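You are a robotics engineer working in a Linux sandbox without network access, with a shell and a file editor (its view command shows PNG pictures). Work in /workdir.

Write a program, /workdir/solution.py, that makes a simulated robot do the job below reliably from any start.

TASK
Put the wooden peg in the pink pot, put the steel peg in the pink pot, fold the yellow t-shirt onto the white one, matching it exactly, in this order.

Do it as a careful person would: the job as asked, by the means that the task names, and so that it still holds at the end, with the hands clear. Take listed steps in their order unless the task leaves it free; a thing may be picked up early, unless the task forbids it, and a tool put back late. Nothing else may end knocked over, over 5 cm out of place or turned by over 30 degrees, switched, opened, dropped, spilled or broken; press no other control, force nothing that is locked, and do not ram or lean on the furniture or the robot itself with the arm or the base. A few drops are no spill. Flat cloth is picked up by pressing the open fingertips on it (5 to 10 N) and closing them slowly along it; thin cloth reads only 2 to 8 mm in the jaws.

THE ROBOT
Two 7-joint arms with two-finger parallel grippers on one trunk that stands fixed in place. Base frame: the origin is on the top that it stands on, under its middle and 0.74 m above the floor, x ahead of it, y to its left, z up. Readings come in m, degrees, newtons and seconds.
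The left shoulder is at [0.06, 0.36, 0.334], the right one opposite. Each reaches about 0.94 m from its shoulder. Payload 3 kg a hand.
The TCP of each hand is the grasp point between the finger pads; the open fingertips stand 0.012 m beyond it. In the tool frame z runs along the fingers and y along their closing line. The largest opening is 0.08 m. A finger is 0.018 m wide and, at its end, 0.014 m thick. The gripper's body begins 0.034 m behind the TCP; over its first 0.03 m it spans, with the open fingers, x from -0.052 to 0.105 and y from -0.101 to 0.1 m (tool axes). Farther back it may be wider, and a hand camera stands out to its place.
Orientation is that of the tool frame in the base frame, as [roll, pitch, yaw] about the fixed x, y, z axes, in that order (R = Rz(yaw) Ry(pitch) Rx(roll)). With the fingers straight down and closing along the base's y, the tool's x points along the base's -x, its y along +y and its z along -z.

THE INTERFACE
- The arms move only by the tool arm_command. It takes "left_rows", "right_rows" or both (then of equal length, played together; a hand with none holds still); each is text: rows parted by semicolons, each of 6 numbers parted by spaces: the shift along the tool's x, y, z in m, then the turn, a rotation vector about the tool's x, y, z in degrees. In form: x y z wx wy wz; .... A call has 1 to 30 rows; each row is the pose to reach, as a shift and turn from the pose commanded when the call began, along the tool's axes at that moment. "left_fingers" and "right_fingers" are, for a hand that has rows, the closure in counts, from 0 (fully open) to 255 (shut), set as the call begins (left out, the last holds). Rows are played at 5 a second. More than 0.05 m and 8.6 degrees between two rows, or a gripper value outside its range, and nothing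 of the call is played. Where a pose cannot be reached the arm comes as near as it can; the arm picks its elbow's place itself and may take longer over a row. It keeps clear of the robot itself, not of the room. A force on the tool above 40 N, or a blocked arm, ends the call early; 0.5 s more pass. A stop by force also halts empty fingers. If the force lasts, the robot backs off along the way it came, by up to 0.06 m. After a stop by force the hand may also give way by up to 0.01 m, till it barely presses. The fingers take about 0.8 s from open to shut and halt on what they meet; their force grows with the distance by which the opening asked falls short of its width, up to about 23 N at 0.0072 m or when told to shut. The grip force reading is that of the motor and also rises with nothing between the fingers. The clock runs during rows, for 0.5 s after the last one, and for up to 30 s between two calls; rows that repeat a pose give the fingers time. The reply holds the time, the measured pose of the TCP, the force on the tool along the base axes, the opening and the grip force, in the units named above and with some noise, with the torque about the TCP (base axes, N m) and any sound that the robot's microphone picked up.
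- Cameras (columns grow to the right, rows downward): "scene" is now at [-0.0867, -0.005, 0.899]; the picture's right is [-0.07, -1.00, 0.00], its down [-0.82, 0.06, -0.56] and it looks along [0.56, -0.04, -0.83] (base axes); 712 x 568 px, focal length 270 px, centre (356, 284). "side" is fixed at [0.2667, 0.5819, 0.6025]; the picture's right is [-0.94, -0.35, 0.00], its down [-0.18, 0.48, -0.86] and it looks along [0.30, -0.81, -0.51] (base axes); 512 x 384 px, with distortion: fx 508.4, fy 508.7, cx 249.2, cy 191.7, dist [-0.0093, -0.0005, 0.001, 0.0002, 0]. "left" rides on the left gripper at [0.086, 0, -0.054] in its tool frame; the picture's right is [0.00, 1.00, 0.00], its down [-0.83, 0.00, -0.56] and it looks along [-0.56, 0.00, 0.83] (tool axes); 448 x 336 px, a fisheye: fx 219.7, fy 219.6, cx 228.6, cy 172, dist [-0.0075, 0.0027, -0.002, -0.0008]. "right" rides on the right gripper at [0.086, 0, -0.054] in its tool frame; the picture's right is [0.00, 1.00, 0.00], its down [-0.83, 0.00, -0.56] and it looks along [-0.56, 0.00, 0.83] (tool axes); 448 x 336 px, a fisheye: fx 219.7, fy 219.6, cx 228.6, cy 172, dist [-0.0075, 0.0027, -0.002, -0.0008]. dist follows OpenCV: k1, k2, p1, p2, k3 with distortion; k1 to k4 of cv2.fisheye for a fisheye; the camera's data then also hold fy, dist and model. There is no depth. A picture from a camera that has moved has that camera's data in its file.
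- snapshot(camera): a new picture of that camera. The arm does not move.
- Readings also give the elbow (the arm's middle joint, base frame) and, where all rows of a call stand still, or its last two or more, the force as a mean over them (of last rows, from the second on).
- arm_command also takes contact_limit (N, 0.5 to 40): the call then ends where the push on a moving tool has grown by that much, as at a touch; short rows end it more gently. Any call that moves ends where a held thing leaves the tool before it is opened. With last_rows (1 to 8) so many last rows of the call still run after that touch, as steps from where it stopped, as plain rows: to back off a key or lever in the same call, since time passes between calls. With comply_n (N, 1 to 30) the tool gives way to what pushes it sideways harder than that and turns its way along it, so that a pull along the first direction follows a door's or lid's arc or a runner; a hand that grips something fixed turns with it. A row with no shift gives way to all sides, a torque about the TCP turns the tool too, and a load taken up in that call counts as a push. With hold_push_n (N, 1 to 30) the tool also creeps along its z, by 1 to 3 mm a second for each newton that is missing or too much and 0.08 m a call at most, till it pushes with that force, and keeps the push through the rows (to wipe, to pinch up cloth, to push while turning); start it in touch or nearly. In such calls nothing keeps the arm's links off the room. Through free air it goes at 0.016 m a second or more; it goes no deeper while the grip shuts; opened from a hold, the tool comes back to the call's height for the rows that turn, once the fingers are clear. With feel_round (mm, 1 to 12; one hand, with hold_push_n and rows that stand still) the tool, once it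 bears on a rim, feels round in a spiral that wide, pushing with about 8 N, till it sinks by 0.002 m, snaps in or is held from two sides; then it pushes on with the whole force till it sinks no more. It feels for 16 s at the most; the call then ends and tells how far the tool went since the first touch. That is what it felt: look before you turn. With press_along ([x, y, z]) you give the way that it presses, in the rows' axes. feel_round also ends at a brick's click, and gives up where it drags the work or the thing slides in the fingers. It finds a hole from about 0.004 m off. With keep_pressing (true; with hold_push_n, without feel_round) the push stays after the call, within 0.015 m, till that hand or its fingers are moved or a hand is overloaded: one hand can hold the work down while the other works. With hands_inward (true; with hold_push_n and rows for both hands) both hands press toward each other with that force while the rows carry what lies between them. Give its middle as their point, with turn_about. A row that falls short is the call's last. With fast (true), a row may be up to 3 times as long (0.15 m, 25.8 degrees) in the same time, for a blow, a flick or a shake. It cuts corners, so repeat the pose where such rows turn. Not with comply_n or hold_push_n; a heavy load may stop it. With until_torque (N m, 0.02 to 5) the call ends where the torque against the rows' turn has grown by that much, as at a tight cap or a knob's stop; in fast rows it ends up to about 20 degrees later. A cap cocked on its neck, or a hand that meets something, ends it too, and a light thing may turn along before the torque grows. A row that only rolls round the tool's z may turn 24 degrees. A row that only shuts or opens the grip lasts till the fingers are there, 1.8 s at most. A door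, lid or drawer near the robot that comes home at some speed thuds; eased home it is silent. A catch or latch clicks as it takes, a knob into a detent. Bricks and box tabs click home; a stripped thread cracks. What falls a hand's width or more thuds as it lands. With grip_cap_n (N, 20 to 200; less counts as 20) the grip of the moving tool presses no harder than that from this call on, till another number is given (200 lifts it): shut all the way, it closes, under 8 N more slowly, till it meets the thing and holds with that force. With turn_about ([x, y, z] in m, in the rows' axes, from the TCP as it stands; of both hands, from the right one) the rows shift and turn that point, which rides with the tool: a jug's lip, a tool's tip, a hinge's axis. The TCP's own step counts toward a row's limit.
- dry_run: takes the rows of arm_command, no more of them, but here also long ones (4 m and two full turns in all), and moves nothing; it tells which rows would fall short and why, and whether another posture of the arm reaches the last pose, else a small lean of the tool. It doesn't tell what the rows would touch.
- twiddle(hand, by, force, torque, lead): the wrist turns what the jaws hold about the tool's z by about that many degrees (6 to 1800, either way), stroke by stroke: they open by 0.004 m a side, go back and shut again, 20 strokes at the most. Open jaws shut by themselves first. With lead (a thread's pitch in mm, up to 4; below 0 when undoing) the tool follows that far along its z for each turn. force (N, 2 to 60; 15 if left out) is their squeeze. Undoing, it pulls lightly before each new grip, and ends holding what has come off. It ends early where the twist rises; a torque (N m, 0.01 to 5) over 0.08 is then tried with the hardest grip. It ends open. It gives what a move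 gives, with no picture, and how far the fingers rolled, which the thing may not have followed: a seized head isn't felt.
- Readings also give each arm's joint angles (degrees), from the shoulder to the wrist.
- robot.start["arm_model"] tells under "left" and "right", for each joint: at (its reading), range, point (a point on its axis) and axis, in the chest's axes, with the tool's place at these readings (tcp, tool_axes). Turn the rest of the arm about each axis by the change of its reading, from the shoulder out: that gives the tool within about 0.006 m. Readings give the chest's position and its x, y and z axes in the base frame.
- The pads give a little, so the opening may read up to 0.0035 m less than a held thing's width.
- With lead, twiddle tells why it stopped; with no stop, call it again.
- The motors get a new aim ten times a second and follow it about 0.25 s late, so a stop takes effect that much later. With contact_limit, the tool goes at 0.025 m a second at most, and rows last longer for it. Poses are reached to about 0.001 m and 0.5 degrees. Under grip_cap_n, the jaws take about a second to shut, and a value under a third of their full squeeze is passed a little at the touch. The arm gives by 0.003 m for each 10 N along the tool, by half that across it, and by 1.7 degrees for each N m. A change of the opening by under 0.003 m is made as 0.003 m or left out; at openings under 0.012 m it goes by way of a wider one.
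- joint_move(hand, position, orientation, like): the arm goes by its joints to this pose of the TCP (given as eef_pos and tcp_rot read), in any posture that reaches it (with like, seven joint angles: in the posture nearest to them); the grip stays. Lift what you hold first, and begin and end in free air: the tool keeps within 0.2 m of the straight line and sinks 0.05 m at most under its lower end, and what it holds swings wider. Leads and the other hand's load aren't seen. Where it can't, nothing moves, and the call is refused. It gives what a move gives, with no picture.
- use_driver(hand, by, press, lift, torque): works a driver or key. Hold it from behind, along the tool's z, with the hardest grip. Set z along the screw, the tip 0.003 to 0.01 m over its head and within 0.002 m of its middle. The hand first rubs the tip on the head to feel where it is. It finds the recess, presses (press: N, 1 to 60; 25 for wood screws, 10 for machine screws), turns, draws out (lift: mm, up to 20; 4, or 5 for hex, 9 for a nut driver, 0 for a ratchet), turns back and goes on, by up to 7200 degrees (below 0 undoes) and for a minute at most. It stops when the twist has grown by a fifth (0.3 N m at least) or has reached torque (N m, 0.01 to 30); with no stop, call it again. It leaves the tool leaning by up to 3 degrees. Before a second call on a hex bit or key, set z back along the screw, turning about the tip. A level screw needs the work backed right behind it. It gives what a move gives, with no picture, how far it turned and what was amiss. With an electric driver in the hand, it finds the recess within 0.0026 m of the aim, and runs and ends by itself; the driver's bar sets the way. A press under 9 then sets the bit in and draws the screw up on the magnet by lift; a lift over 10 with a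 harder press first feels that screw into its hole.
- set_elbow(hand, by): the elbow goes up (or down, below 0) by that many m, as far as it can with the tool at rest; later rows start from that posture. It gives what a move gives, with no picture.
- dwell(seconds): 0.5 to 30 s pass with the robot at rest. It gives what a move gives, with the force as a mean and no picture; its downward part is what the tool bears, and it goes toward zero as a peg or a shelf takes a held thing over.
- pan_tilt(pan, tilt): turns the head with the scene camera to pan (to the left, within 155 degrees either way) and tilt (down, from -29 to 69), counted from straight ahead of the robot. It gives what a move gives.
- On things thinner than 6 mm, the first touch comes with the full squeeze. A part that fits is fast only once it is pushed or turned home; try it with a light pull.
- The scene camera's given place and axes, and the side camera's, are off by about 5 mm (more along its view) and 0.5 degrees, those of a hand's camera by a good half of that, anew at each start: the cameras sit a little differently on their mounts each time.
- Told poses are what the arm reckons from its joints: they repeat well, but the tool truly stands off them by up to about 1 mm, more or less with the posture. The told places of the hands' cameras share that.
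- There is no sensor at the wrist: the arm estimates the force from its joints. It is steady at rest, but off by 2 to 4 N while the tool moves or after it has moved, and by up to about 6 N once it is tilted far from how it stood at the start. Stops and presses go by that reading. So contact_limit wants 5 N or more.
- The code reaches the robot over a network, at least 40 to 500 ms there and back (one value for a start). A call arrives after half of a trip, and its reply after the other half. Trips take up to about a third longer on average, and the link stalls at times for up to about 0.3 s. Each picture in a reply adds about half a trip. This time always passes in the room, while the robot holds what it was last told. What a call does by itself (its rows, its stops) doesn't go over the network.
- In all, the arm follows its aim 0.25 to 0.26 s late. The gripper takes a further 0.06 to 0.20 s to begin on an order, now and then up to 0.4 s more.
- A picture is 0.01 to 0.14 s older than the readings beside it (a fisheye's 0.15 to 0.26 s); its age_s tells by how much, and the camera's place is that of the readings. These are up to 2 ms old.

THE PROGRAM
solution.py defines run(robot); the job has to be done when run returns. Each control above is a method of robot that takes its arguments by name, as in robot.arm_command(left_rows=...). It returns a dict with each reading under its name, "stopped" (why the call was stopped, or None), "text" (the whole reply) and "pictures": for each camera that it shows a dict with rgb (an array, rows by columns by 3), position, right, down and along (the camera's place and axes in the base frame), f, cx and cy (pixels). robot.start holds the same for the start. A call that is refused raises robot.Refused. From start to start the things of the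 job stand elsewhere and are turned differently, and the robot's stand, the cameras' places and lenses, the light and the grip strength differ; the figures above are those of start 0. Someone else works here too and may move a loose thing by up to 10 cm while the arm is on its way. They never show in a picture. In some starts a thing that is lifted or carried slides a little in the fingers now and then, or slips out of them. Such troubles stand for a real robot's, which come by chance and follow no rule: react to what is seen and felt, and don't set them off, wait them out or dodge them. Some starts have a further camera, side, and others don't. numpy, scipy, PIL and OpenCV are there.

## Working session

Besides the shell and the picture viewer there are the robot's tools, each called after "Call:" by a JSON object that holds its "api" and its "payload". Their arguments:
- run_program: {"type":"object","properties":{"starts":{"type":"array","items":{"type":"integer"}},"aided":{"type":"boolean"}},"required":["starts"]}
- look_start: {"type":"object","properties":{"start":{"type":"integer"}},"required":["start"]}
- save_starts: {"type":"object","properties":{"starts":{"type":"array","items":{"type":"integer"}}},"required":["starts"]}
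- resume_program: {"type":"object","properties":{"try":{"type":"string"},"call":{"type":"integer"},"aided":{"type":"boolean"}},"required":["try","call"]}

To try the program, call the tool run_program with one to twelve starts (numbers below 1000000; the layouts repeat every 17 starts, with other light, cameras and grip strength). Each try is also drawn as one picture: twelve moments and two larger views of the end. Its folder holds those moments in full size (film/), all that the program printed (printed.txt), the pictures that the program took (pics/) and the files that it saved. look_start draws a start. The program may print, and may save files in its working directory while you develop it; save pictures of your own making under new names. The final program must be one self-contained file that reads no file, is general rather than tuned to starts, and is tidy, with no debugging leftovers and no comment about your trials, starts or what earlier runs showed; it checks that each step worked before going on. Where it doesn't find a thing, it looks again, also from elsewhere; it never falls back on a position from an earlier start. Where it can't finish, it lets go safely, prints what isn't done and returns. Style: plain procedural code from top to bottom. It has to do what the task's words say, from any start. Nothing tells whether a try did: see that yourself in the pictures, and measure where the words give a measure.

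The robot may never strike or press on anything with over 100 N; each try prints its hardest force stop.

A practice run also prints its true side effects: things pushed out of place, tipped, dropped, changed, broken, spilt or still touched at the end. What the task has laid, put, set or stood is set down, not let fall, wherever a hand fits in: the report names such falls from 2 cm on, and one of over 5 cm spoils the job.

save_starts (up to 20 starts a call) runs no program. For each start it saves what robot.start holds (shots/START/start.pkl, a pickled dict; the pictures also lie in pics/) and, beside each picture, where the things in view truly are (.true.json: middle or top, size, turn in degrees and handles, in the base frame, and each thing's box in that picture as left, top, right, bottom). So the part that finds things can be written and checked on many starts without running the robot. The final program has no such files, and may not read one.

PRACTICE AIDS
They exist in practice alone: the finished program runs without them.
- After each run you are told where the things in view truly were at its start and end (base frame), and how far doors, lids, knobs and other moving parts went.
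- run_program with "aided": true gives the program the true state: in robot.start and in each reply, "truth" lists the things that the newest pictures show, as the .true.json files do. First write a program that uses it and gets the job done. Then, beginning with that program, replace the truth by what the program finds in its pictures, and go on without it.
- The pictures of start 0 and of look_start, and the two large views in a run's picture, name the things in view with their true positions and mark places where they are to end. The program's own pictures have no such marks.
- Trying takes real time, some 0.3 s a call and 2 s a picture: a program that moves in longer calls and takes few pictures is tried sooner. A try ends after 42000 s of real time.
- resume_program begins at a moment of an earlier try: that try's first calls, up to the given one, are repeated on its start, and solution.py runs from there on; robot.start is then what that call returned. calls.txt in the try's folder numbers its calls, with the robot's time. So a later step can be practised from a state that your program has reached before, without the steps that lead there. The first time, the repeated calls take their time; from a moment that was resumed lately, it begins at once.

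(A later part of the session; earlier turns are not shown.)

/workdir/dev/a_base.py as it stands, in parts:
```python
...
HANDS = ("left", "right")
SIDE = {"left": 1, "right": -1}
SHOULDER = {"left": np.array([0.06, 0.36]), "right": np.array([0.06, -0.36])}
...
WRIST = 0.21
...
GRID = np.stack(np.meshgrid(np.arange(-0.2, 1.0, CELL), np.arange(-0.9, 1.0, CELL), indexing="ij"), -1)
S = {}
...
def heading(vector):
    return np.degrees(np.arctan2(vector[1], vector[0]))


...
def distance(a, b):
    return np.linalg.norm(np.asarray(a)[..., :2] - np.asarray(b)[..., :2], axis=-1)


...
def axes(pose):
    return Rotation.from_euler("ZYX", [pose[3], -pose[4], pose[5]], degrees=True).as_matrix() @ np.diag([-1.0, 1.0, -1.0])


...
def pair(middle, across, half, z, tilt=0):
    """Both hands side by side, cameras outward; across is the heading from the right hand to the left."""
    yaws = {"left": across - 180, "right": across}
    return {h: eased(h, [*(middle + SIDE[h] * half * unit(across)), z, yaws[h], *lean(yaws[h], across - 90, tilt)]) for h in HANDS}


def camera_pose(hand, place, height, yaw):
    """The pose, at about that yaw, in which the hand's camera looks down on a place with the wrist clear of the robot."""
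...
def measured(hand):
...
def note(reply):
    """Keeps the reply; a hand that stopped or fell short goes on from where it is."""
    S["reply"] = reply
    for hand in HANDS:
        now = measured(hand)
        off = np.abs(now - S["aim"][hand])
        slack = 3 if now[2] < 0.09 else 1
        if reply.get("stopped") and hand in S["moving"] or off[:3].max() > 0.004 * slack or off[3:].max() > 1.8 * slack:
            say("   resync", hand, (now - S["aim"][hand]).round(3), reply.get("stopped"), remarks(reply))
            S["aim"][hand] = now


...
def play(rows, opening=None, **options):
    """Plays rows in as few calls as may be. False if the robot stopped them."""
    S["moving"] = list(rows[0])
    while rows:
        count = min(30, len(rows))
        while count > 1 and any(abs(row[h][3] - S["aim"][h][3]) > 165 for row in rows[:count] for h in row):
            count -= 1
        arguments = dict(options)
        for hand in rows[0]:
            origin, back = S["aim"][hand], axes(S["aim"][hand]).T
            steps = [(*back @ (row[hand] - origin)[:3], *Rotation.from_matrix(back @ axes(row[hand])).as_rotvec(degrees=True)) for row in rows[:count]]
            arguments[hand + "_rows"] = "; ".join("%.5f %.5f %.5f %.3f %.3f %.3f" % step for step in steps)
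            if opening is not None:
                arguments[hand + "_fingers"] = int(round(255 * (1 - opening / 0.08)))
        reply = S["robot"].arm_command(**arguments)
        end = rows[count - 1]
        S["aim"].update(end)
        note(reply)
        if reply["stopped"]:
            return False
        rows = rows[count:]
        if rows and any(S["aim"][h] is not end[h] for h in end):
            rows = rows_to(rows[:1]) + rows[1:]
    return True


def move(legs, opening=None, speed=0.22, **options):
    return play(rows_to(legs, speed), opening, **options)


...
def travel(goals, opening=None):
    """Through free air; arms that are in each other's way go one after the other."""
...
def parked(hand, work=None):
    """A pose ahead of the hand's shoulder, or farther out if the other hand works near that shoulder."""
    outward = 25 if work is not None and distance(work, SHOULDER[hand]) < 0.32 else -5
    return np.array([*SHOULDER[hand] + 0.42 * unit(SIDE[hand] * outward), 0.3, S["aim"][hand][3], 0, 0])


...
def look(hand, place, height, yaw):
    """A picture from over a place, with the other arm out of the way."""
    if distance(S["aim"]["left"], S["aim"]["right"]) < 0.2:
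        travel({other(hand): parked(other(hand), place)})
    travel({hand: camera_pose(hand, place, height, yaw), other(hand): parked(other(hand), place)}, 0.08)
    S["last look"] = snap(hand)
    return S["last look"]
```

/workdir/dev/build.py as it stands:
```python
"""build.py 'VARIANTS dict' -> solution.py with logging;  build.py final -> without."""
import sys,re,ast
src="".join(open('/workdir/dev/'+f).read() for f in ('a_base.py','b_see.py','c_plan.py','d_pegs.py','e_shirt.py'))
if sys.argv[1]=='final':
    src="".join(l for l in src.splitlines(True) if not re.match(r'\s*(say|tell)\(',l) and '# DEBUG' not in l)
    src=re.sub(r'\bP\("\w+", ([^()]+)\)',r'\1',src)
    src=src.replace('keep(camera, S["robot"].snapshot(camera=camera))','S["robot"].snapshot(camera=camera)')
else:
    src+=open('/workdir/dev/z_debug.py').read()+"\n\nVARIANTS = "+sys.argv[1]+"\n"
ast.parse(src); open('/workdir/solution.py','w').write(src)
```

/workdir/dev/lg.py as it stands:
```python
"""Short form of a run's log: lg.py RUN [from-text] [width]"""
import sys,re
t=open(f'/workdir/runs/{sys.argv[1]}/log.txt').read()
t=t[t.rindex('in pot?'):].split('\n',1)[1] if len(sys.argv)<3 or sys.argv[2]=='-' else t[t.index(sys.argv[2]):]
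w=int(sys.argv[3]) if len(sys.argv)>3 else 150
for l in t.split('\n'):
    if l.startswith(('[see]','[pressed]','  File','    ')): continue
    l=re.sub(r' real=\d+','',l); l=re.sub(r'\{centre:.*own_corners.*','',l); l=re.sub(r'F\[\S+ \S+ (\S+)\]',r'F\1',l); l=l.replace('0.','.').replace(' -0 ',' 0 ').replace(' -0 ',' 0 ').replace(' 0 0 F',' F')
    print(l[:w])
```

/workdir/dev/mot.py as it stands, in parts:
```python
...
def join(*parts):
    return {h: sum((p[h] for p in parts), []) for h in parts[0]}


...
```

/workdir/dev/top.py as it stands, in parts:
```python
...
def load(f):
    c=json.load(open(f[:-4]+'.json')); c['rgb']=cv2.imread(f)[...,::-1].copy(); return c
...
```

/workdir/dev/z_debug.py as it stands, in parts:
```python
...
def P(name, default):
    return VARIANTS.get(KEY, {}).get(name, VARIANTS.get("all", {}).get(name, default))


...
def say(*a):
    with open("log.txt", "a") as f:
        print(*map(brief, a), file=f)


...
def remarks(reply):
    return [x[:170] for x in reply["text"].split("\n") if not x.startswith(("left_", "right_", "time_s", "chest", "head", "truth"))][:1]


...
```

View /workdir/v/m.png

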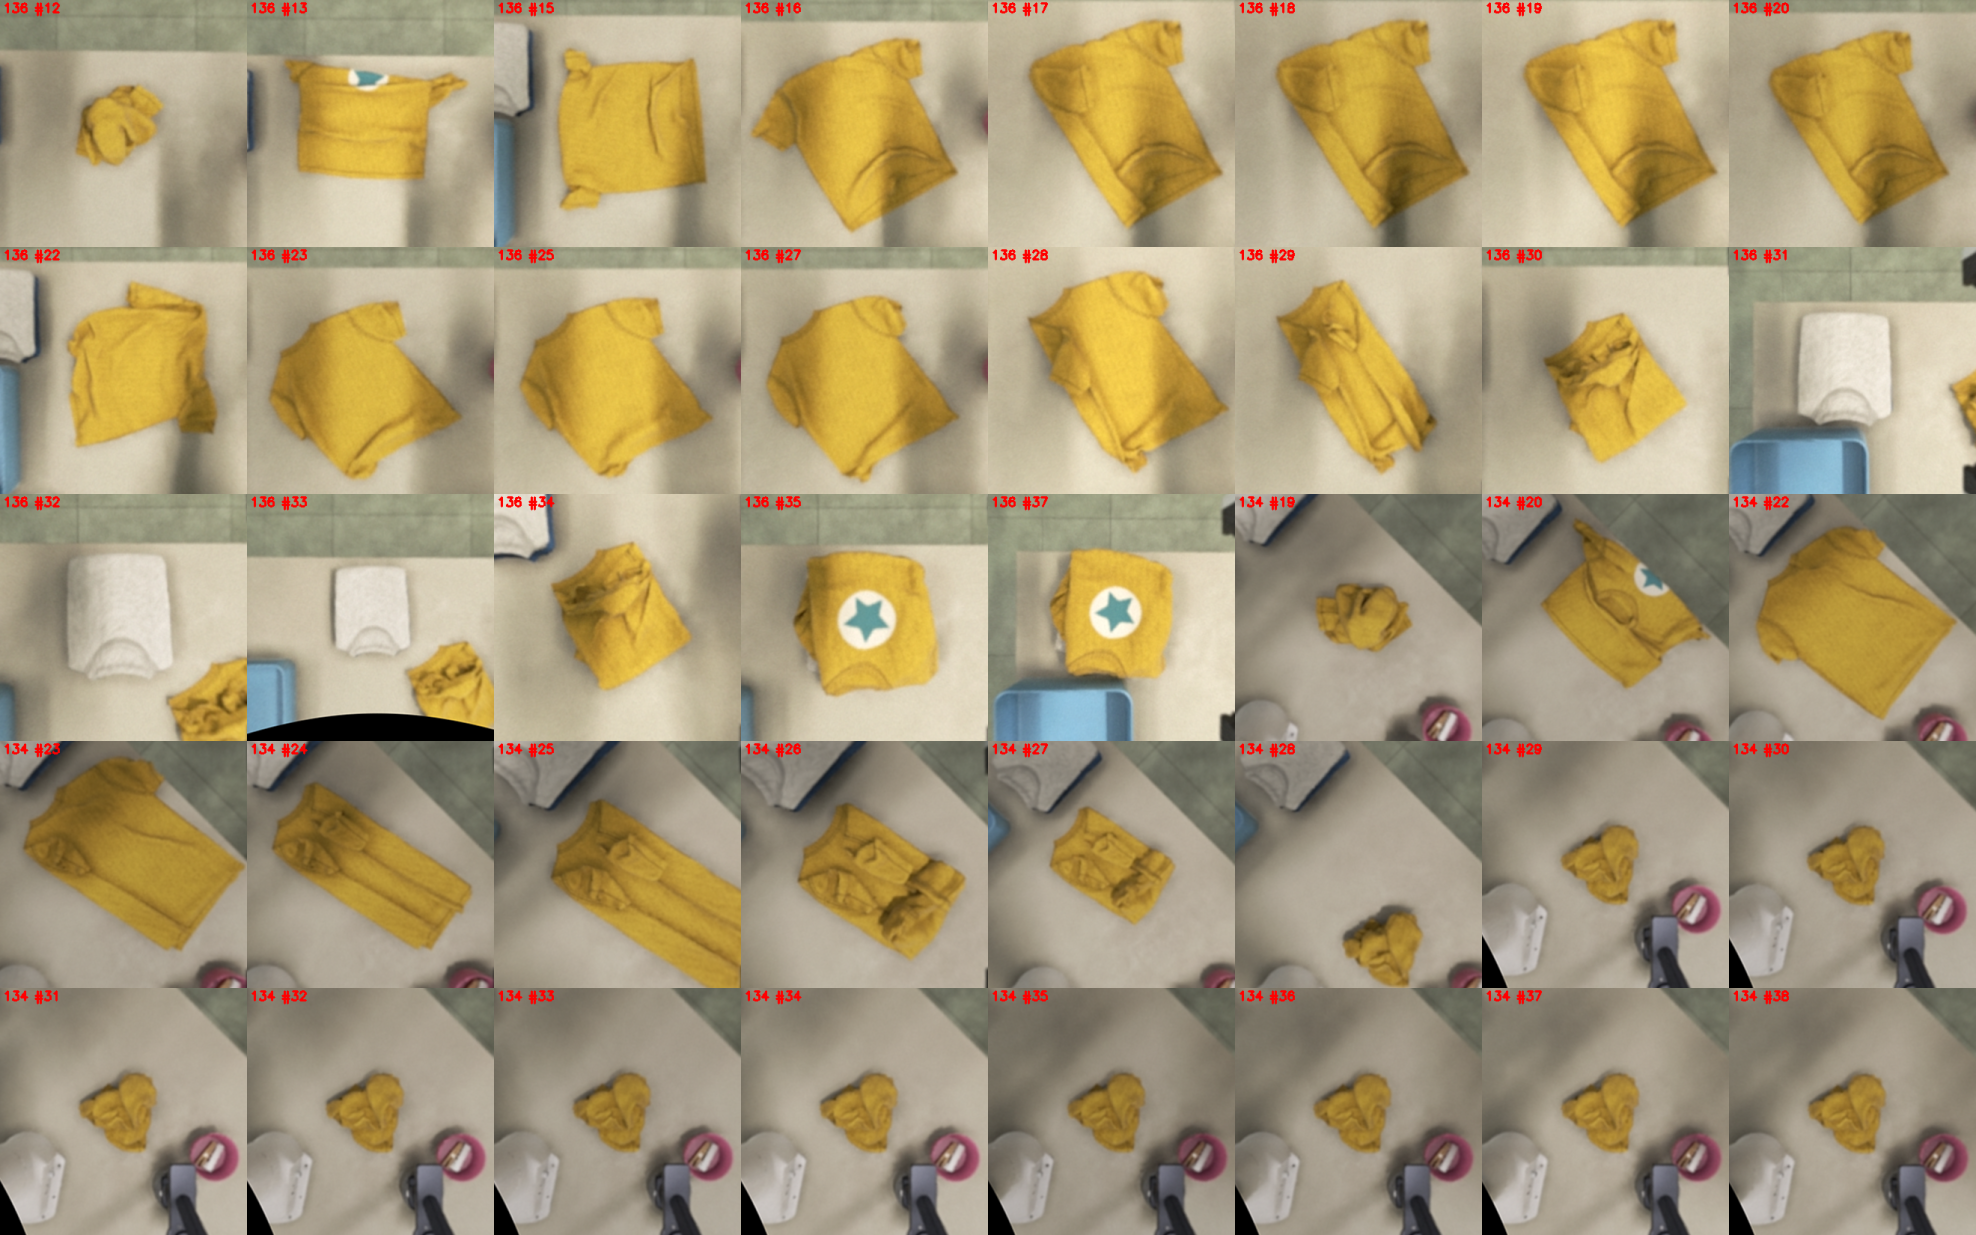

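```bash
cd /workdir; for r in 136 134 133 139 137; do echo == $r; grep -h "resync" runs/015_start$r/log.txt | sed -e 's/.*\] \(None\|stopped\)/\1/' | sed -e 's/row [0-9]*/row/g; s/rows [0-9, -]*/rows /g; s/short by.*//; s/[0-9.]* N/N/' | cut -c1-170 | sort | uniq -c | sort -rn | head -8; done; python3 dev/lg.py 015_start136 "#17" 260 | head -14; python3 dev/lg.py 015_start134 "#24" 200 | head -40
```

```text
== 136
     11 None [left hand out of reach, approached as far as the arm can: row (row: joint 1 at its end (1 is at the shoulder); 
      4 None [left hand out of reach, approached as far as the arm can: row (row: the arm would meet the other arm; 
      2 stopped in row (right hand): the force on the tool passed its limit at N (the readings are from after the stop); the commanded pose is now the measured one [left joints a
      2 None [left joints allow a turn about the tool's z of: [190.0, -180.0]]
      1 stopped in row (right hand): the force on the tool changed by as much as was asked; the commanded pose now lies on the row's line, as far along as the tool got [right joi
      1 None [right hand out of reach, approached as far as the arm can: row (row: the arm would meet the other arm; 
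== 134
     49 None [right hand out of reach, approached as far as the arm can: row (row: the arm would meet the other arm; 
     26 None [left hand out of reach, approached as far as the arm can: row (row: the arm would meet the other arm; 
      5 stopped in row (left hand): the force on the tool passed its limit at N (the readings are from after the stop); the commanded pose is now the measured one [left joints al
      2 stopped in row (right hand): the force on the tool passed its limit at N (the readings are from after the stop); the commanded pose is now the measured one [left joints a
      2 stopped in row (left hand): the held thing left the tool; the commanded pose is now the measured one [left joints allow a turn about the tool's z of: [120.0, -260.0]]
      2 stopped in row (left hand): the arm was blocked (arm near the other arm); the commanded pose is now the measured one [left joints allow a turn about the tool's z of: [220
      2 None [right joints allow a turn about the tool's z of: [60.0, -300.0]]
      2 None [right joints allow a turn about the tool's z of: [50.0, -320.0]]
== 133
      5 None [left hand out of reach, approached as far as the arm can: row (row: joint 2, 4 at its end (1 is at the shoulder); 
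      3 None [left hand out of reach, approached as far as the arm can: row (row: the arm would meet the other arm; 
      2 stopped in row (right hand): the force on the tool passed its limit at N (the readings are from after the stop); the commanded pose is now the measured one [left joints a
      2 None [left hand out of reach, approached as far as the arm can: row (row: the arm would meet the robot's body; 
      1 None [left hand out of reach, approached as far as the arm can: row (row: joint 4 at its end (1 is at the shoulder); 
== 139
      1 stopped in row (right hand): the force on the tool changed by as much as was asked; the commanded pose now lies on the row's line, as far along as the tool got [right joi
== 137
      9 None [left hand out of reach, approached as far as the arm can: row (row: the arm would meet the other arm; 
      4 stopped in row (left hand): the arm was blocked (arm near the other arm); the commanded pose is now the measured one [left joints allow a turn about the tool's z of: [280
      1 None [right hand out of reach, approached as far as the arm can: row (row: the arm would meet the other arm; 
#17see: area .1104 print .0000 
   side 1 [.016 .097] [.337 .098]
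   side -1 [.0036 .147] [.337 .222]
   resync left [-.064 .011 .079 16 -6 -.300] None [left hand out of reach, approached as far as the arm can: row 7 (row 7: joint 1 at its end (1 is at the shoulder); short by .02 m and 4.0 degrees)]
   resync right [.035 -.022 .037 -.183 .200 .100] None [left hand out of reach, approached as far as the arm can: row 7 (row 7: joint 1 at its end (1 is at the shoulder); short by .02 m and 4.0 degrees)]
   resync left [-.057 .011 .071 14 -5 -.100] None [left hand out of reach, approached as far as the arm can: row 1 (row 1: joint 1 at its end (1 is at the shoulder); short by .023 m and 4.0 degrees)]
   resync left [-.052 .012 .063 13 -4 .200] None [left hand out of reach, approached as far as the arm can: row 1 (row 1: joint 1 at its end (1 is at the shoulder); short by .021 m and 3.0 degrees)]
#18see: area .1104 print .0000 
   side -1 [.0030 .146] [.311 .243]
   resync left [-.109 .037 .141 28 -10 .200] None [left hand out of reach, approached as far as the arm can: row 5 (row 5: joint 1 at its end (1 is at the shoulder); short by .018 m and 3.0 degrees)]
   resync right [.071 -.051 .075 .217 -.200 -.100] None [left hand out of reach, approached as far as the arm can: row 5 (row 5: joint 1 at its end (1 is at the shoulder); short by .018 m and 3.0 degrees)]
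   resync left [-.103 .035 .132 26 -10 .300] None [left hand out of reach, approached as far as the arm can: row 1 (row 1: joint 1 at its end (1 is at the shoulder); short by .025 m and 4.0 degrees)]
   resync left [-.097 .034 .123 25 -9 .300] None [left hand out of reach, approached as far as the arm can: row 1 (row 1: joint 1 at its end (1 is at the shoulder); short by .033 m and 5.0 degrees)]
#19see: area .1103 print .0000 
#24see: area .0777 print .0000 
   side -1 [.008 .087] [.359 .085]
   resync left [.068 .015 .103 -20 -8 .000] None [left hand out of reach, approached as far as the arm can: row 8 (row 8: the arm would meet the other arm; short by .011 m and 2.0 degrees)]
   resync right [.085 -.055 .055 -30 -.200 -.100] None [left hand out of reach, approached as far as the arm can: row 8 (row 8: the arm would meet the other arm; short by .011 m and 2.0 degrees)]
   resync right [.006 -.0030 .005 -2.137 .200 .000] None [right hand out of reach, approached as far as the arm can: row 4 (row 4: the arm would meet the other arm; short by .008 m and 2.0 degrees)]
   resync left [.068 .015 .103 -20 -8 .000] None [left hand out of reach, approached as far as the arm can: row 1 (row 1: the arm would meet the other arm; short by .042 m and 7.0 degrees)]
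   resync left [.068 .015 .103 -20 -8 .000] None [left hand out of reach, approached as far as the arm can: row 1 (row 1: the arm would meet the other arm; short by .042 m and 7.0 degrees)]
#25see: area .0739 print .0000 
   packet [.345 .133] 56 [.413 .180] fill .993 False
   resync left [-.000 -.0010 .075 .063 .200 .000] None [left hand out of reach, approached as far as the arm can: row 2 (row 2: the arm would meet the other arm; short by .025 m and .0 degrees)]
   resync right [-.0010 -.000 .050 -.037 -.200 .100] None [left hand out of reach, approached as far as the arm can: row 2 (row 2: the arm would meet the other arm; short by .025 m and .0 degrees)]
[shut] t=25.9 | l .186 .015 .087 -34 F.4 w.0000 | r .294 -.068 .062 146 F-.3 w.0000
[shut] t=259.2 | l .193 .024 .017 -35 F6.8 w.0046 | r .301 -.058 .017 146 0 -1 F7.5 w.0040
   resync left [-.100 -.150 .113 -.237 -5 4] stopped in row 8 (left hand): the arm was blocked (arm near the other arm); the commanded pose is now the measured one [left joints allow a turn about the 
   resync right [-.102 -.153 .117 .063 .300 .200] stopped in row 8 (left hand): the arm was blocked (arm near the other arm); the commanded pose is now the measured one [left joints allow a turn about
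[carried] t=262.5 | l .274 .150 .145 -35 -11 1 F.7 w.0046 | r .385 .069 .149 146 F-.5 w.0039
   resync left [.000 -.0010 .019 -.000 .187 -.277] None [left hand out of reach, approached as far as the arm can: row 4 (row 4: the arm would meet the other arm; short by .019 m and .0 degrees)]
   resync left [-.000 .0010 -.028 .000 .088 .125] None [left hand out of reach, approached as far as the arm can: row 8 (row 8: the arm would meet the other arm; short by .028 m and .0 degrees)]
   resync right [-.0010 -.0010 -.017 -.100 -.000 .000] None [right hand out of reach, approached as far as the arm can: row 8 (row 8: the arm would meet the other arm; short by .017 m and .0 degrees)]
#26see: area .0487 print .0000 
   packet [.382 .191] 56 [.270 .181] fill .996 False
#27see: area .0503 print .0000 
   hem score .932 length .180 [.452 .145] 147 None
   place [.510 .060] -45 cost .0091
[shut] t=287.3 | l .501 .256 .017 -155 F8.6 w.0041 | r .257 .145 .019 25 F11.1 w.0046
   resync left [-.200 .198 .372 -.200 -.300 .100] stopped in row 11 (left hand): the held thing left the tool; the commanded pose is now the measured one [left joints allow a turn about the tool's z o
   resync right [-.201 .200 .371 -.200 -.100 -.200] stopped in row 11 (left hand): the held thing left the tool; the commanded pose is now the measured one [left joints allow a turn about the tool's z
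[carried] t=29.1 | l .454 .403 .407 -135 F.3 w.0000 | r .165 .116 .406 45 F-2.3 w.0043
#28see: area .0229 print .0000 
   hem score .585 length .160 [.244 .140] -156 False
   place [.420 .050] -50 cost .0203
   resync left [.076 .021 .142 74 -9 .000] None [right hand out of reach, approached as far as the arm can: row 12 (row 12: the arm would meet the other arm; short by .028 m and 5.0 degrees)]
   resync right [.230 -.233 .066 60 -.100 -.200] None [right hand out of reach, approached as far as the arm can: row 12 (row 12: the arm would meet the other arm; short by .028 m and 5.0 degrees)]
   resync left [.069 .018 .128 67 -8 .100] None [right hand out of reach, approached as far as the arm can: row 2 (row 2: the arm would meet the other arm; short by .006 m and 1.0 degrees)]
   resync right [.215 -.206 .060 54 -.000 .100] None [right hand out of reach, approached as far as the arm can: row 2 (row 2: the arm would meet the other arm; short by .006 m and 1.0 degrees)]
   resync right [.216 -.207 .060 54 -.100 .100] None [right hand out of reach, approached as far as the arm can: row 1 (row 1: the arm would meet the other arm; short by .036 m and 7.0 degrees)]
   resync left [-.005 .006 -.0030 5 -5 -.300] None [right hand out of reach, approached as far as the arm can: row 2 (row 2: the arm would meet the other arm; short by .018 m and 3.0 degrees)]
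   resync right [.194 -.166 .050 45 -3 1.300] None [right hand out of reach, approached as far as the arm can: row 2 (row 2: the arm would meet the other arm; short by .018 m and 3.0 degrees)]
   resync left [.005 -.006 .0030 -5 4 .000] None [right joints allow a turn about the tool's z of: [6.0, -30.0]]
   resync right [-.018 .009 .021 -1.100 4 -1.000] None [right joints allow a turn about the tool's z of: [6.0, -30.0]]Traceback (most recent call last):
  File "/workdir/dev/lg.py", line 9, in <module>
    print(l[:w])
    ~~~~~^^^^^^^
BrokenPipeError: [Errno 32] Broken pipe
```

```bash
cd /workdir; python3 - <<'E'
import pickle,numpy as np
s=pickle.load(open('shots/0/start.pkl','rb'))
print(s.keys())
import json
am=s['arm_model']
for h in ('left','right'):
    print(h)
    for k,v in am[h].items():
        if isinstance(v,list) and isinstance(v[0],dict):
            for j in v: print('  ',j)
        else: print(k,v)
E
cat dev/fake.py dev/fake2.py dev/t11.py; nproc; free -g
```

```text
dict_keys(['stopped', 'text', 'time_s', 'left_eef_pos', 'left_tcp_rot', 'left_wrist_force', 'left_torque', 'left_gripper_width', 'left_grip_force', 'left_joint angles', 'left_elbow', 'right_eef_pos', 'right_tcp_rot', 'right_wrist_force', 'right_torque', 'right_gripper_width', 'right_grip_force', 'right_joint angles', 'right_elbow', 'chest position', 'chest axes', 'head pan, tilt', 'pictures', 'arm_model'])
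left
at [14.49, 16.54, 3.87, 94.72, -1.21, 68.79, 18.69]
range [[-164.0, 164.0], [-99.0, 99.0], [-164.0, 164.0], [6.0, 174.0], [-164.0, 164.0], [-33.0, 179.0], [-209.0, 119.0]]
point [[0.06, 0.36, 0.0], [0.06, 0.36, 0.0], [0.1471, 0.3375, 0.303], [0.2221, 0.3124, 0.2795], [0.5902, 0.1901, 0.2174], [0.5902, 0.1901, 0.2174], [0.6735, 0.162, 0.1104]]
axis [[0.0, 0.0, -1.0], [0.2502, 0.9682, 0.0], [-0.2757, 0.0712, -0.9586], [0.3123, 0.9498, -0.0192], [-0.8833, 0.2978, 0.362], [0.3196, 0.9476, 0.0004], [0.0001, -0.0004, 1.0]]
slides [False, False, False, False, False, False, False]
tcp [0.6735, 0.1621, 0.0104]
tool_axes [[-1.0, -0.0009, 0.0001], [-0.0009, 1.0, 0.0004], [-0.0001, 0.0004, -1.0]]
right
at [0.08, 20.0, -0.1, 105.37, -0.01, 54.64, -0.01]
range [[-164.0, 164.0], [-99.0, 99.0], [-164.0, 164.0], [6.0, 174.0], [-164.0, 164.0], [-33.0, 179.0], [-209.0, 119.0]]
point [[0.06, -0.36, 0.0], [0.06, -0.36, 0.0], [0.1681, -0.3599, 0.297], [0.2456, -0.3599, 0.2688], [0.6065, -0.3601, 0.1138], [0.6065, -0.3601, 0.1138], [0.6945, -0.3601, 0.0068]]
axis [[0.0, 0.0, 1.0], [-0.0014, 1.0, 0.0], [0.342, 0.0005, 0.9397], [0.0002, 1.0, -0.0006], [0.8154, -0.0005, -0.5788], [0.0001, 1.0, -0.0007], [-0.0002, -0.0007, -1.0]]
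slides [False, False, False, False, False, False, False]
tcp [0.6945, -0.3602, -0.0932]
tool_axes [[-1.0, -0.0001, 0.0002], [-0.0001, 1.0, -0.0007], [-0.0002, -0.0007, -1.0]]
"""A kinematic stand-in for the robot: checks rows and catches slips in the code before a real try."""
import numpy as np, pickle, json, os, sys
from scipy.spatial.transform import Rotation as Rot
class Fake:
    class Refused(Exception): pass
    def __init__(s, start, truths=None):
        s.start=pickle.load(open(f'/workdir/shots/{start}/start.pkl','rb'))
        s.truth=json.load(open(f'/workdir/shots/{start}/pics/000_scene.true.json'))['things']
        s.start['truth']=s.truth
        s.r=dict(s.start); s.t=0; s.truths=truths or []; s.log=[]
        s.p={h:np.array(s.r[h+'_eef_pos']) for h in ('left','right')}
        s.R={h:Rot.from_euler('xyz',s.r[h+'_tcp_rot'],degrees=True) for h in ('left','right')}
        s.yaw={h:0.0 for h in s.p}
    def arm_command(s,**a):
        n=None
        for h in s.p:
            if h+'_rows' not in a:
                assert h+'_fingers' not in a; continue
            rows=np.array([[float(v) for v in r.split()] for r in a[h+'_rows'].split(';')])
            assert 1<=len(rows)<=30 and n in (None,len(rows)); n=len(rows)
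            k=3 if a.get('fast') else 1
            pp,pr=np.zeros(3),Rot.identity()
            for r in rows:
                R=Rot.from_rotvec(r[3:],degrees=True)
                assert np.linalg.norm(r[:3]-pp)<=0.05*k,(h,r,pp)
                assert np.degrees((pr.inv()*R).magnitude())<=8.6*k,(h,np.degrees((pr.inv()*R).magnitude()))
                pp,pr=r[:3],R
                M=(s.R[h]*R).as_matrix(); y=np.degrees(np.arctan2(-M[1,0],-M[0,0]))
                s.yaw[h]+=(y-s.yaw[h]+180)%360-180
                p=s.p[h]+s.R[h].apply(pp); sg=1 if h=='left' else -1
                d=p[:2]-[0.06,0.36*sg]; q7=sg*(s.yaw[h]-np.degrees(np.arctan2(d[1],d[0])))
                d=d-0.21*M[:2,2]
                if not -200<q7<110 or not 0.325<np.hypot(*d)<0.785-max(0,p[2]-0.15)**2: s.log.append((round(s.t,1),h,p.round(2).tolist(),round(q7),round(np.hypot(*d),2)))
            s.p[h]=p; s.R[h]=s.R[h]*pr
            s.r[h+'_eef_pos']=p.tolist(); s.r[h+'_tcp_rot']=s.R[h].as_euler('xyz',degrees=True).tolist()
            s.r[h+'_joint angles']=[0]*6+[q7]
            if h+'_fingers' in a: s.r[h+'_gripper_width']=max(0.005,0.08*(1-a[h+'_fingers']/255))
        s.t+=n*0.2+0.8; s.r['time_s']=s.t
        return dict(s.r)
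    def snapshot(s,camera):
        if camera=='left' and s.truths: s.truth=s.truths.pop(0)
        return dict(s.r,truth=s.truth)
    def dwell(s,seconds): return dict(s.r)
    def pan_tilt(s,**a): return dict(s.r)
"""Fake robot with a drawn shirt, to catch slips in the code."""
import sys,os,importlib; sys.path[:0]=['/workdir/dev','/workdir']
from fake import *
import cv2
SH=np.array([(0,.156),(.26,.156),(.26,.2),(.335,.232),(.42,.06),(.435,.05),(.435,-.05),(.42,-.06),(.335,-.232),(.26,-.2),(.26,-.156),(0,-.156)])
def clip(lo,hi,s1=1): return np.c_[np.minimum(SH[:,0],s1),np.clip(SH[:,1],lo,hi)]
def fake_shirt(M,poly,o,a):
    pts=M.placed(poly,np.array(o),a); m=np.zeros(M.GRID.shape[:2],np.uint8)
    cv2.fillPoly(m,[np.array(M.cell_of(pts)).T[:,::-1].astype(np.int32)],1); m=m>0
    return dict(mask=m,points=M.GRID[m],area=m.sum()*4e-6,print=np.zeros((0,2)),cut=False)
if __name__=='__main__':
  for k in (8,25,4,14,2,5):
    import solution as M; importlib.reload(M)
    os.makedirs(f'/tmp/f_start{k}',exist_ok=True); os.chdir(f'/tmp/f_start{k}')
    R=np.array([(-.11,.09),(.11,.09),(.11,-.09),(-.11,-.09)])
    seq=[(np.array([(0,.12),(.08,0),(0,-.12),(-.08,0)]),(.52,.17),31),(clip(-1,1,.28),(.38,.14),0)]
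    if k in(2,5): seq+=[(clip(-1,1,.3),(.47,0.0),90)]
    seq+=[(p,(.25,-.01),28) for p in (SH,clip(-1,.09),clip(-.09,.09),clip(-.09,.09,.22))]+[(R,(.55,.33),0)]*(k==14)+[(R,(.55,.5),5)]*6
    M.find_shirt=lambda *a,**kw: fake_shirt(M,*seq.pop(0))
    F=Fake(k%17); F.truth=[dict(name='folded white',centre=[0.55,0.55,0],yaw=92)]
    F.snapshot=lambda camera: dict(F.r,truth=F.truth)
    M.run(F); print(k,round(F.t),F.log[::3])
"""Replays the pictures of an old cloth run through the whole program on a kinematic fake."""
import sys,pickle,glob,json,os; sys.path[:0]=['/workdir','/workdir/dev']
from top import load
from fake import Fake
old,sv,lay=sys.argv[1:4]
fs=[f for f in sorted(glob.glob(f'/workdir/runs/{old}/pics/*_left.png'))[1:] if load(f)['position'][2]>0.3 and load(f)['along'][2]<-0.93]
import cv2,numpy as np
def cam(f):
    c=json.load(open(f[:-4]+'.json')); c['rgb']=cv2.imread(f)[...,::-1].copy(); return c
L=[cam(f) for f in fs]; L=L[1:-4]+L[:1]+L[-4:]
Sc=[cam(f) for f in sorted(glob.glob(f'/workdir/runs/{old}/pics/*_scene.png'))[1:]]
D=[pickle.load(open(f,'rb'))['cam'] for f in sorted(glob.glob(f'/workdir/runs/{sv}/shot*.pkl'))[:2]]
os.chdir('/tmp')
import solution as M
M.say=lambda *a: print(*map(M.brief,a)); M.tell=lambda *a:None; M.keep=lambda c,r:r
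q={'left':D[:1]+L,'right':D[1:],'scene':Sc,'side':[None]*9}
class F(Fake):
    def snapshot(s,camera): return {'pictures':{camera:q[camera].pop(0) if len(q[camera])>1 else q[camera][0]}}
    def arm_command(s,**a):
        r=Fake.arm_command(s,**a); r.update(stopped=None,text=''); return r
M.choose_peg_hand=lambda cams:M.S.update(pot=[p for p in map(M.find_pot,cams) if p][0]); M.put_peg=lambda *a:0
f=F(int(lay)); M.run(f); print(f.t,len(f.log),f.log[:40])
2
               total        used        free      shared  buff/cache   available
Mem:               3           0           3           0           0           3
Swap:              0           0           0
```

```bash
cd /workdir; for r in runs/015_* runs/009_*; do echo $r $(grep -o "t=[0-9.]* real=[0-9]*" $r/log.txt | tail -1) $(stat -c %y $r/log.txt $r/calls.txt | cut -c12-19); done; grep -o "^\[[a-z ]*\] t=[0-9.]* real=[0-9]*" runs/015_start139/log.txt | awk 'NR%2==0' | tr '\n' ';'; ls runs/015_start139 | head -50; cat runs/015_start139/printed.txt | head -20
```

```text
runs/015_start127 t=343.2 real=2814 03:37:14 00:00:00
runs/015_start133 t=477.0 real=5111 04:15:31 00:00:00
runs/015_start134 t=484.5 real=2952 03:39:35 00:00:00
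runs/015_start136 t=454.3 real=4625 04:07:29 00:00:00
runs/015_start137 t=356.9 real=3301 03:45:22 00:00:00
runs/015_start139 t=247.9 real=2517 03:32:13 00:00:00
runs/009_start14 t=181.5 real=2392 01:44:32 00:00:00
runs/009_start2 t=218.0 real=2720 01:50:00 00:00:00
runs/009_start25 t=197.8 real=2514 01:46:34 00:00:00
runs/009_start4 t=183.7 real=2400 01:44:39 00:00:00
runs/009_start5 t=218.3 real=2668 01:49:08 00:00:00
runs/009_start8 t=177.3 real=2295 01:42:55 00:00:00
[peg down] t=26.2 real=89;[peg down] t=51.3 real=184;[pressed] t=65.7 real=258;[carried] t=78.7 real=703;[pressed] t=92.2 real=813;[carried] t=98.5 real=943;[see] t=109.2 real=1092;[shut] t=116.5 real=1154;[see] t=125.4 real=1252;[shut] t=132.6 real=1310;[see] t=141.1 real=1435;[shut] t=147.8 real=1495;[see] t=161.1 real=1668;[shut] t=172.9 real=1771;[pushed] t=193.4 real=1941;[pressed] t=212.4 real=2015;[carried] t=219.8 real=2189;[see] t=232.9 real=2390;[end] t=247.9 real=2517;calls.txt
film
film.png
log.txt
pics
printed.txt
shot001_left.pkl
shot002_right.pkl
shot003_right.pkl
shot004_right.pkl
shot005_right.pkl
shot006_right.pkl
shot007_right.pkl
shot008_right.pkl
shot009_right.pkl
shot010_right.pkl
shot011_right.pkl
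shot012_left.pkl
shot013_left.pkl
shot014_scene.pkl
shot015_left.pkl
shot016_left.pkl
shot017_left.pkl
shot018_left.pkl
shot019_left.pkl
shot020_left.pkl
shot021_left.pkl
shot022_left.pkl
shot023_left.pkl
shot024_side.pkl
shot025_left.pkl
solution.py
Done.
```

```bash
cd /workdir; cp -r dev dev_015; cp solution.py dev_015/solution_015.py
cat >> dev/z_debug.py <<'E'


def trace(reply):
    with open("joints.txt", "a") as f:
        print("%.1f" % reply["time_s"], *["| %s %s q %s" % (h[0], " ".join("%.3f" % v if i < 3 else "%.0f" % v for i, v in enumerate(measured(h))), " ".join("%.0f" % v for v in reply[h + "_joint angles"])) for h in HANDS], file=f)
E
python3 - <<'E'
s=open('/workdir/dev/a_base.py').read()
s=s.replace('''    S["reply"] = reply
    for hand''','''    S["reply"] = reply
    trace(reply)  # DEBUG
    for hand''')
open('/workdir/dev/a_base.py','w').write(s)
E
cat > dev/k1.py <<'E'


def like_of(hand, pose, swivel=0):
    wrist = pose[:3] - WRIST * axes(pose)[:, 2] * 1.0
    h = heading(wrist[:2] - SHOULDER[hand])
    r = distance(wrist, SHOULDER[hand])
    return [-SIDE[hand] * h - swivel, np.interp(r, [0.3, 0.8], [-10, 65]), swivel, np.interp(r, [0.3, 0.8], [160, 50]), 0, np.interp(r, [0.3, 0.8], [30, 65]), SIDE[hand] * (pose[3] - h)]


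def jump(hand, pose, swivel=0):
    pose = np.array(pose, float)
    t = S["reply"]["time_s"]
    try:
        reply = S["robot"].joint_move(hand=hand, position=[float(v) for v in pose[:3]], orientation=[float(v) for v in Rotation.from_matrix(axes(pose)).as_euler("xyz", degrees=True)], like=[float(v) for v in like_of(hand, pose, swivel)])
    except S["robot"].Refused as e:
        say("refused", hand, pose, str(e)[:200])
        return
    S["aim"][hand] = pose
    S["moving"] = [hand]
    note(reply)
    say("jump", hand, pose, "dt %.1f" % (reply["time_s"] - t), "like", like_of(hand, pose, swivel), "got", reply[hand + "_joint angles"], remarks(reply) if S.setdefault("c", []).append(1) or len(S["c"]) < 3 else "")


def dry(rows):
    a = {}
    for hand in rows[0]:
        origin, back = S["aim"][hand], axes(S["aim"][hand]).T
        a[hand + "_rows"] = "; ".join("%.5f %.5f %.5f %.3f %.3f %.3f" % (*back @ (row[hand] - origin)[:3], *Rotation.from_matrix(back @ axes(row[hand])).as_rotvec(degrees=True)) for row in rows)
    return S["robot"].dry_run(**a)["text"][:330].replace("\n", " / ")


def joints():
    say("    q", *[S["reply"][h + "_joint angles"] for h in HANDS])


def run(robot):
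    S.update(robot=robot, reply=robot.start, moving=[], away=None, table=np.ones(GRID.shape[:2], bool))
    S["aim"] = {hand: measured(hand) for hand in HANDS}
    mode = P("mode", 0)
    if mode == 0:
        # drift through looks and pairs
        for k in range(3):
            look("left", np.array([0.45, 0.1]), 0.57, -90) if k == 0 else travel({"left": camera_pose("left", np.array([0.42, 0.05]), 0.5, -90), "right": parked("right")})
            joints()
            travel({"left": [0.42, 0.25, 0.13, -140, 0, 0], "right": [0.2, 0.05, 0.13, 35, 0, 0]}); joints()
            travel({"left": camera_pose("left", np.array([0.42, 0.05]), 0.5, -90), "right": parked("right")}); joints()
            travel({"left": [0.62, -0.03, 0.13, -140, 0, 0], "right": [0.33, -0.17, 0.13, 35, 0, 0]}); joints()
            travel({"left": camera_pose("left", np.array([0.42, 0.05]), 0.5, -90), "right": parked("right")}); joints()
            travel(pair(np.array([0.27, -0.07]), 125, 0.068, 0.13)); joints()
            travel(pair(np.array([0.5, 0.15]), 125, 0.068, 0.15)); joints()
    else:
        for middle, a in P("places", []):
            middle = np.array(middle)
            for swivel in P("swivels", [0]):
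                for h in HANDS:
                    jump(h, pair(middle, a + 90, 0.15, 0.14)[h], swivel)
                move([pair(middle, a + 90, 0.09, 0.14)]); joints()
                say("  narrow", middle, a, swivel, dry([pair(middle, a + 90, w, 0.14) for w in np.arange(0.086, 0.04, -0.004)]))
                move([pair(middle, a + 90, 0.15, 0.14)])
                travel({"left": parked("left")})
        for by in (0.05, -0.1):
            t = S["reply"]["time_s"]
            note(robot.set_elbow(hand="right", by=by)); joints(); say(S["reply"]["time_s"] - t, remarks(S["reply"]))
E
cat > dev/exp.py <<'E'
"""exp.py FILE 'VARIANTS': the debug build with an experiment appended."""
import sys,os
os.system("python3 /workdir/dev/build.py '%s'"%sys.argv[2])
open('/workdir/solution.py','a').write(open(sys.argv[1]).read())
E
python3 dev/exp.py dev/k1.py '{1:{"mode":0}, 2:{"mode":1,"places":[((0.27,-0.07),35),((0.25,-0.01),28),((0.55,0.15),30)],"swivels":[0]}, 3:{"mode":1,"places":[((0.27,-0.07),46)],"swivels":[0,25,-25]}, 4:{"mode":1,"places":[((0.4,0.22),0),((0.65,0.26),0),((0.65,0.36),0)],"swivels":[0]}, 5:{"mode":1,"places":[((0.33,0.11),56)],"swivels":[0,25,-25]}, 6:{"mode":1,"places":[((0.4,0.3),0)],"swivels":[0,25,-25]}}'
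```

```text
(no output)
```

Call:
{"api": "run_program", "payload": {"starts": [1,2,3,4,5,6], "aided": true}}

```text
start 1: the program ran to its end; ended at 65 s after 22 calls; force stops 0; side effects: none; picture: runs/016_start1/film.png
truly, at the start (base frame, m): wooden peg middle [0.646, -0.149, 0.008], turned -71.0 degrees; pink pot middle [0.513, -0.149, 0.025], turned -68.0 degrees; steel peg middle [0.614, -0.293, 0.008], turned 85.0 degrees; yellow t-shirt middle [0.523, 0.179, 0.032], its own corners (two of the hem, then the upper outer ends) [[0.444, 0.175, 0.001], [0.516, 0.183, 0.001], [0.572, 0.081, 0.001], [0.468, 0.256, 0.001]], the middle of its top edge [0.607, 0.157, 0.005], 20% lying open
truly, at the end (base frame, m): wooden peg middle [0.646, -0.149, 0.008], turned -71.0 degrees; pink pot middle [0.513, -0.149, 0.025], turned -68.0 degrees; steel peg middle [0.614, -0.293, 0.008], turned 85.0 degrees; yellow t-shirt middle [0.523, 0.179, 0.032], its own corners (two of the hem, then the upper outer ends) [[0.444, 0.175, 0.001], [0.516, 0.183, 0.001], [0.572, 0.081, 0.001], [0.468, 0.256, 0.001]], the middle of its top edge [0.607, 0.157, 0.005], 20% lying open; folded white t-shirt middle [0.54, 0.56, 0.031], turned 86.0 degrees; folded blue t-shirt middle [0.542, 0.561, 0.01], turned 83.0 degrees

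start 2: the program ran to its end; ended at 33 s after 20 calls; force stops 0; side effects: none; picture: runs/016_start2/film.png
truly, at the start (base frame, m): wooden peg middle [0.631, -0.171, 0.008], turned -175.0 degrees; pink pot middle [0.473, -0.267, 0.025], turned 109.0 degrees; steel peg middle [0.615, -0.311, 0.008], turned -99.0 degrees; yellow t-shirt middle [0.523, 0.179, 0.032], its own corners (two of the hem, then the upper outer ends) [[0.444, 0.175, 0.001], [0.516, 0.183, 0.001], [0.572, 0.081, 0.001], [0.468, 0.256, 0.001]], the middle of its top edge [0.607, 0.157, 0.005], 20% lying open
truly, at the end (base frame, m): wooden peg middle [0.631, -0.171, 0.008], turned -175.0 degrees; pink pot middle [0.473, -0.267, 0.025], turned 109.0 degrees; steel peg middle [0.615, -0.311, 0.008], turned -99.0 degrees; yellow t-shirt middle [0.523, 0.179, 0.032], its own corners (two of the hem, then the upper outer ends) [[0.444, 0.175, 0.001], [0.516, 0.183, 0.001], [0.572, 0.081, 0.001], [0.468, 0.256, 0.001]], the middle of its top edge [0.607, 0.157, 0.005], 20% lying open; folded white t-shirt middle [0.541, 0.594, 0.031], turned 92.0 degrees; folded blue t-shirt middle [0.543, 0.59, 0.01], turned 90.0 degrees

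start 3: the program ran to its end; ended at 43 s after 20 calls; force stops 0; side effects: none; picture: runs/016_start3/film.png
truly, at the start (base frame, m): wooden peg middle [0.613, -0.123, 0.008], turned -54.0 degrees; pink pot middle [0.47, -0.215, 0.025], turned -54.0 degrees; steel peg middle [0.607, -0.271, 0.008], turned 59.0 degrees; yellow t-shirt middle [0.517, 0.161, 0.032], its own corners (two of the hem, then the upper outer ends) [[0.596, 0.165, 0.001], [0.524, 0.157, 0.001], [0.468, 0.259, 0.001], [0.572, 0.084, 0.001]], the middle of its top edge [0.433, 0.183, 0.005], 20% lying open; folded white t-shirt middle [0.54, 0.539, 0.031], turned 87.0 degrees; folded blue t-shirt middle [0.541, 0.539, 0.01], turned 84.0 degrees
truly, at the end (base frame, m): wooden peg middle [0.613, -0.123, 0.008], turned -54.0 degrees; pink pot middle [0.47, -0.215, 0.025], turned -54.0 degrees; steel peg middle [0.607, -0.271, 0.008], turned 59.0 degrees; yellow t-shirt middle [0.517, 0.161, 0.032], its own corners (two of the hem, then the upper outer ends) [[0.596, 0.165, 0.001], [0.524, 0.157, 0.001], [0.468, 0.259, 0.001], [0.572, 0.084, 0.001]], the middle of its top edge [0.433, 0.183, 0.005], 20% lying open; folded white t-shirt middle [0.54, 0.539, 0.031], turned 87.0 degrees; folded blue t-shirt middle [0.541, 0.539, 0.01], turned 84.0 degrees

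start 4: the program ran to its end; ended at 29 s after 20 calls; force stops 0; side effects: none; picture: runs/016_start4/film.png
truly, at the start (base frame, m): wooden peg middle [0.647, -0.185, 0.008], turned 149.0 degrees; pink pot middle [0.515, -0.225, 0.025], turned 39.0 degrees; steel peg middle [0.645, -0.278, 0.008], turned 98.0 degrees; yellow t-shirt middle [0.517, 0.161, 0.032], its own corners (two of the hem, then the upper outer ends) [[0.596, 0.165, 0.001], [0.524, 0.157, 0.001], [0.468, 0.259, 0.001], [0.572, 0.084, 0.001]], the middle of its top edge [0.433, 0.183, 0.005], 20% lying open
truly, at the end (base frame, m): wooden peg middle [0.647, -0.185, 0.008], turned 149.0 degrees; pink pot middle [0.515, -0.225, 0.025], turned 39.0 degrees; steel peg middle [0.645, -0.278, 0.008], turned 98.0 degrees; yellow t-shirt middle [0.517, 0.161, 0.032], its own corners (two of the hem, then the upper outer ends) [[0.596, 0.165, 0.001], [0.524, 0.157, 0.001], [0.468, 0.259, 0.001], [0.572, 0.084, 0.001]], the middle of its top edge [0.433, 0.183, 0.005], 20% lying open; folded white t-shirt middle [0.535, 0.546, 0.031], turned 100.0 degrees; folded blue t-shirt middle [0.535, 0.537, 0.01], turned 97.0 degrees

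start 5: the program ran to its end; ended at 32 s after 20 calls; force stops 0; side effects: none; picture: runs/016_start5/film.png
truly, at the start (base frame, m): wooden peg middle [0.612, -0.142, 0.008], turned 103.0 degrees; pink pot middle [0.467, -0.243, 0.025], turned -39.0 degrees; steel peg middle [0.609, -0.268, 0.008], turned 94.0 degrees; yellow t-shirt middle [0.523, 0.179, 0.032], its own corners (two of the hem, then the upper outer ends) [[0.444, 0.175, 0.001], [0.516, 0.183, 0.001], [0.572, 0.081, 0.001], [0.468, 0.256, 0.001]], the middle of its top edge [0.607, 0.157, 0.005], 20% lying open
truly, at the end (base frame, m): wooden peg middle [0.612, -0.142, 0.008], turned 103.0 degrees; pink pot middle [0.467, -0.243, 0.025], turned -39.0 degrees; steel peg middle [0.609, -0.268, 0.008], turned 94.0 degrees; yellow t-shirt middle [0.523, 0.179, 0.032], its own corners (two of the hem, then the upper outer ends) [[0.444, 0.175, 0.001], [0.516, 0.183, 0.001], [0.572, 0.081, 0.001], [0.468, 0.256, 0.001]], the middle of its top edge [0.607, 0.157, 0.005], 20% lying open; folded white t-shirt middle [0.552, 0.539, 0.031], turned 95.0 degrees; folded blue t-shirt middle [0.551, 0.533, 0.01], turned 92.0 degrees

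start 6: the program ran to its end; ended at 34 s after 20 calls; force stops 0; side effects: none; picture: runs/016_start6/film.png
truly, at the start (base frame, m): wooden peg middle [0.652, -0.125, 0.008], turned -101.0 degrees; pink pot middle [0.491, -0.21, 0.025], turned 76.0 degrees; steel peg middle [0.623, -0.309, 0.008], turned 17.0 degrees; yellow t-shirt middle [0.517, 0.161, 0.032], its own corners (two of the hem, then the upper outer ends) [[0.596, 0.165, 0.001], [0.524, 0.157, 0.001], [0.468, 0.259, 0.001], [0.572, 0.084, 0.001]], the middle of its top edge [0.433, 0.183, 0.005], 20% lying open
truly, at the end (base frame, m): wooden peg middle [0.652, -0.125, 0.008], turned -101.0 degrees; pink pot middle [0.491, -0.21, 0.025], turned 76.0 degrees; steel peg middle [0.623, -0.309, 0.008], turned 17.0 degrees; yellow t-shirt middle [0.517, 0.161, 0.032], its own corners (two of the hem, then the upper outer ends) [[0.596, 0.165, 0.001], [0.524, 0.157, 0.001], [0.468, 0.259, 0.001], [0.572, 0.084, 0.001]], the middle of its top edge [0.433, 0.183, 0.005], 20% lying open; folded white t-shirt middle [0.552, 0.544, 0.031], turned 93.0 degrees; folded blue t-shirt middle [0.553, 0.54, 0.01], turned 91.0 degrees; blue washing trug middle [0.265, 0.606, 0.043], turned 0.0 degrees
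```

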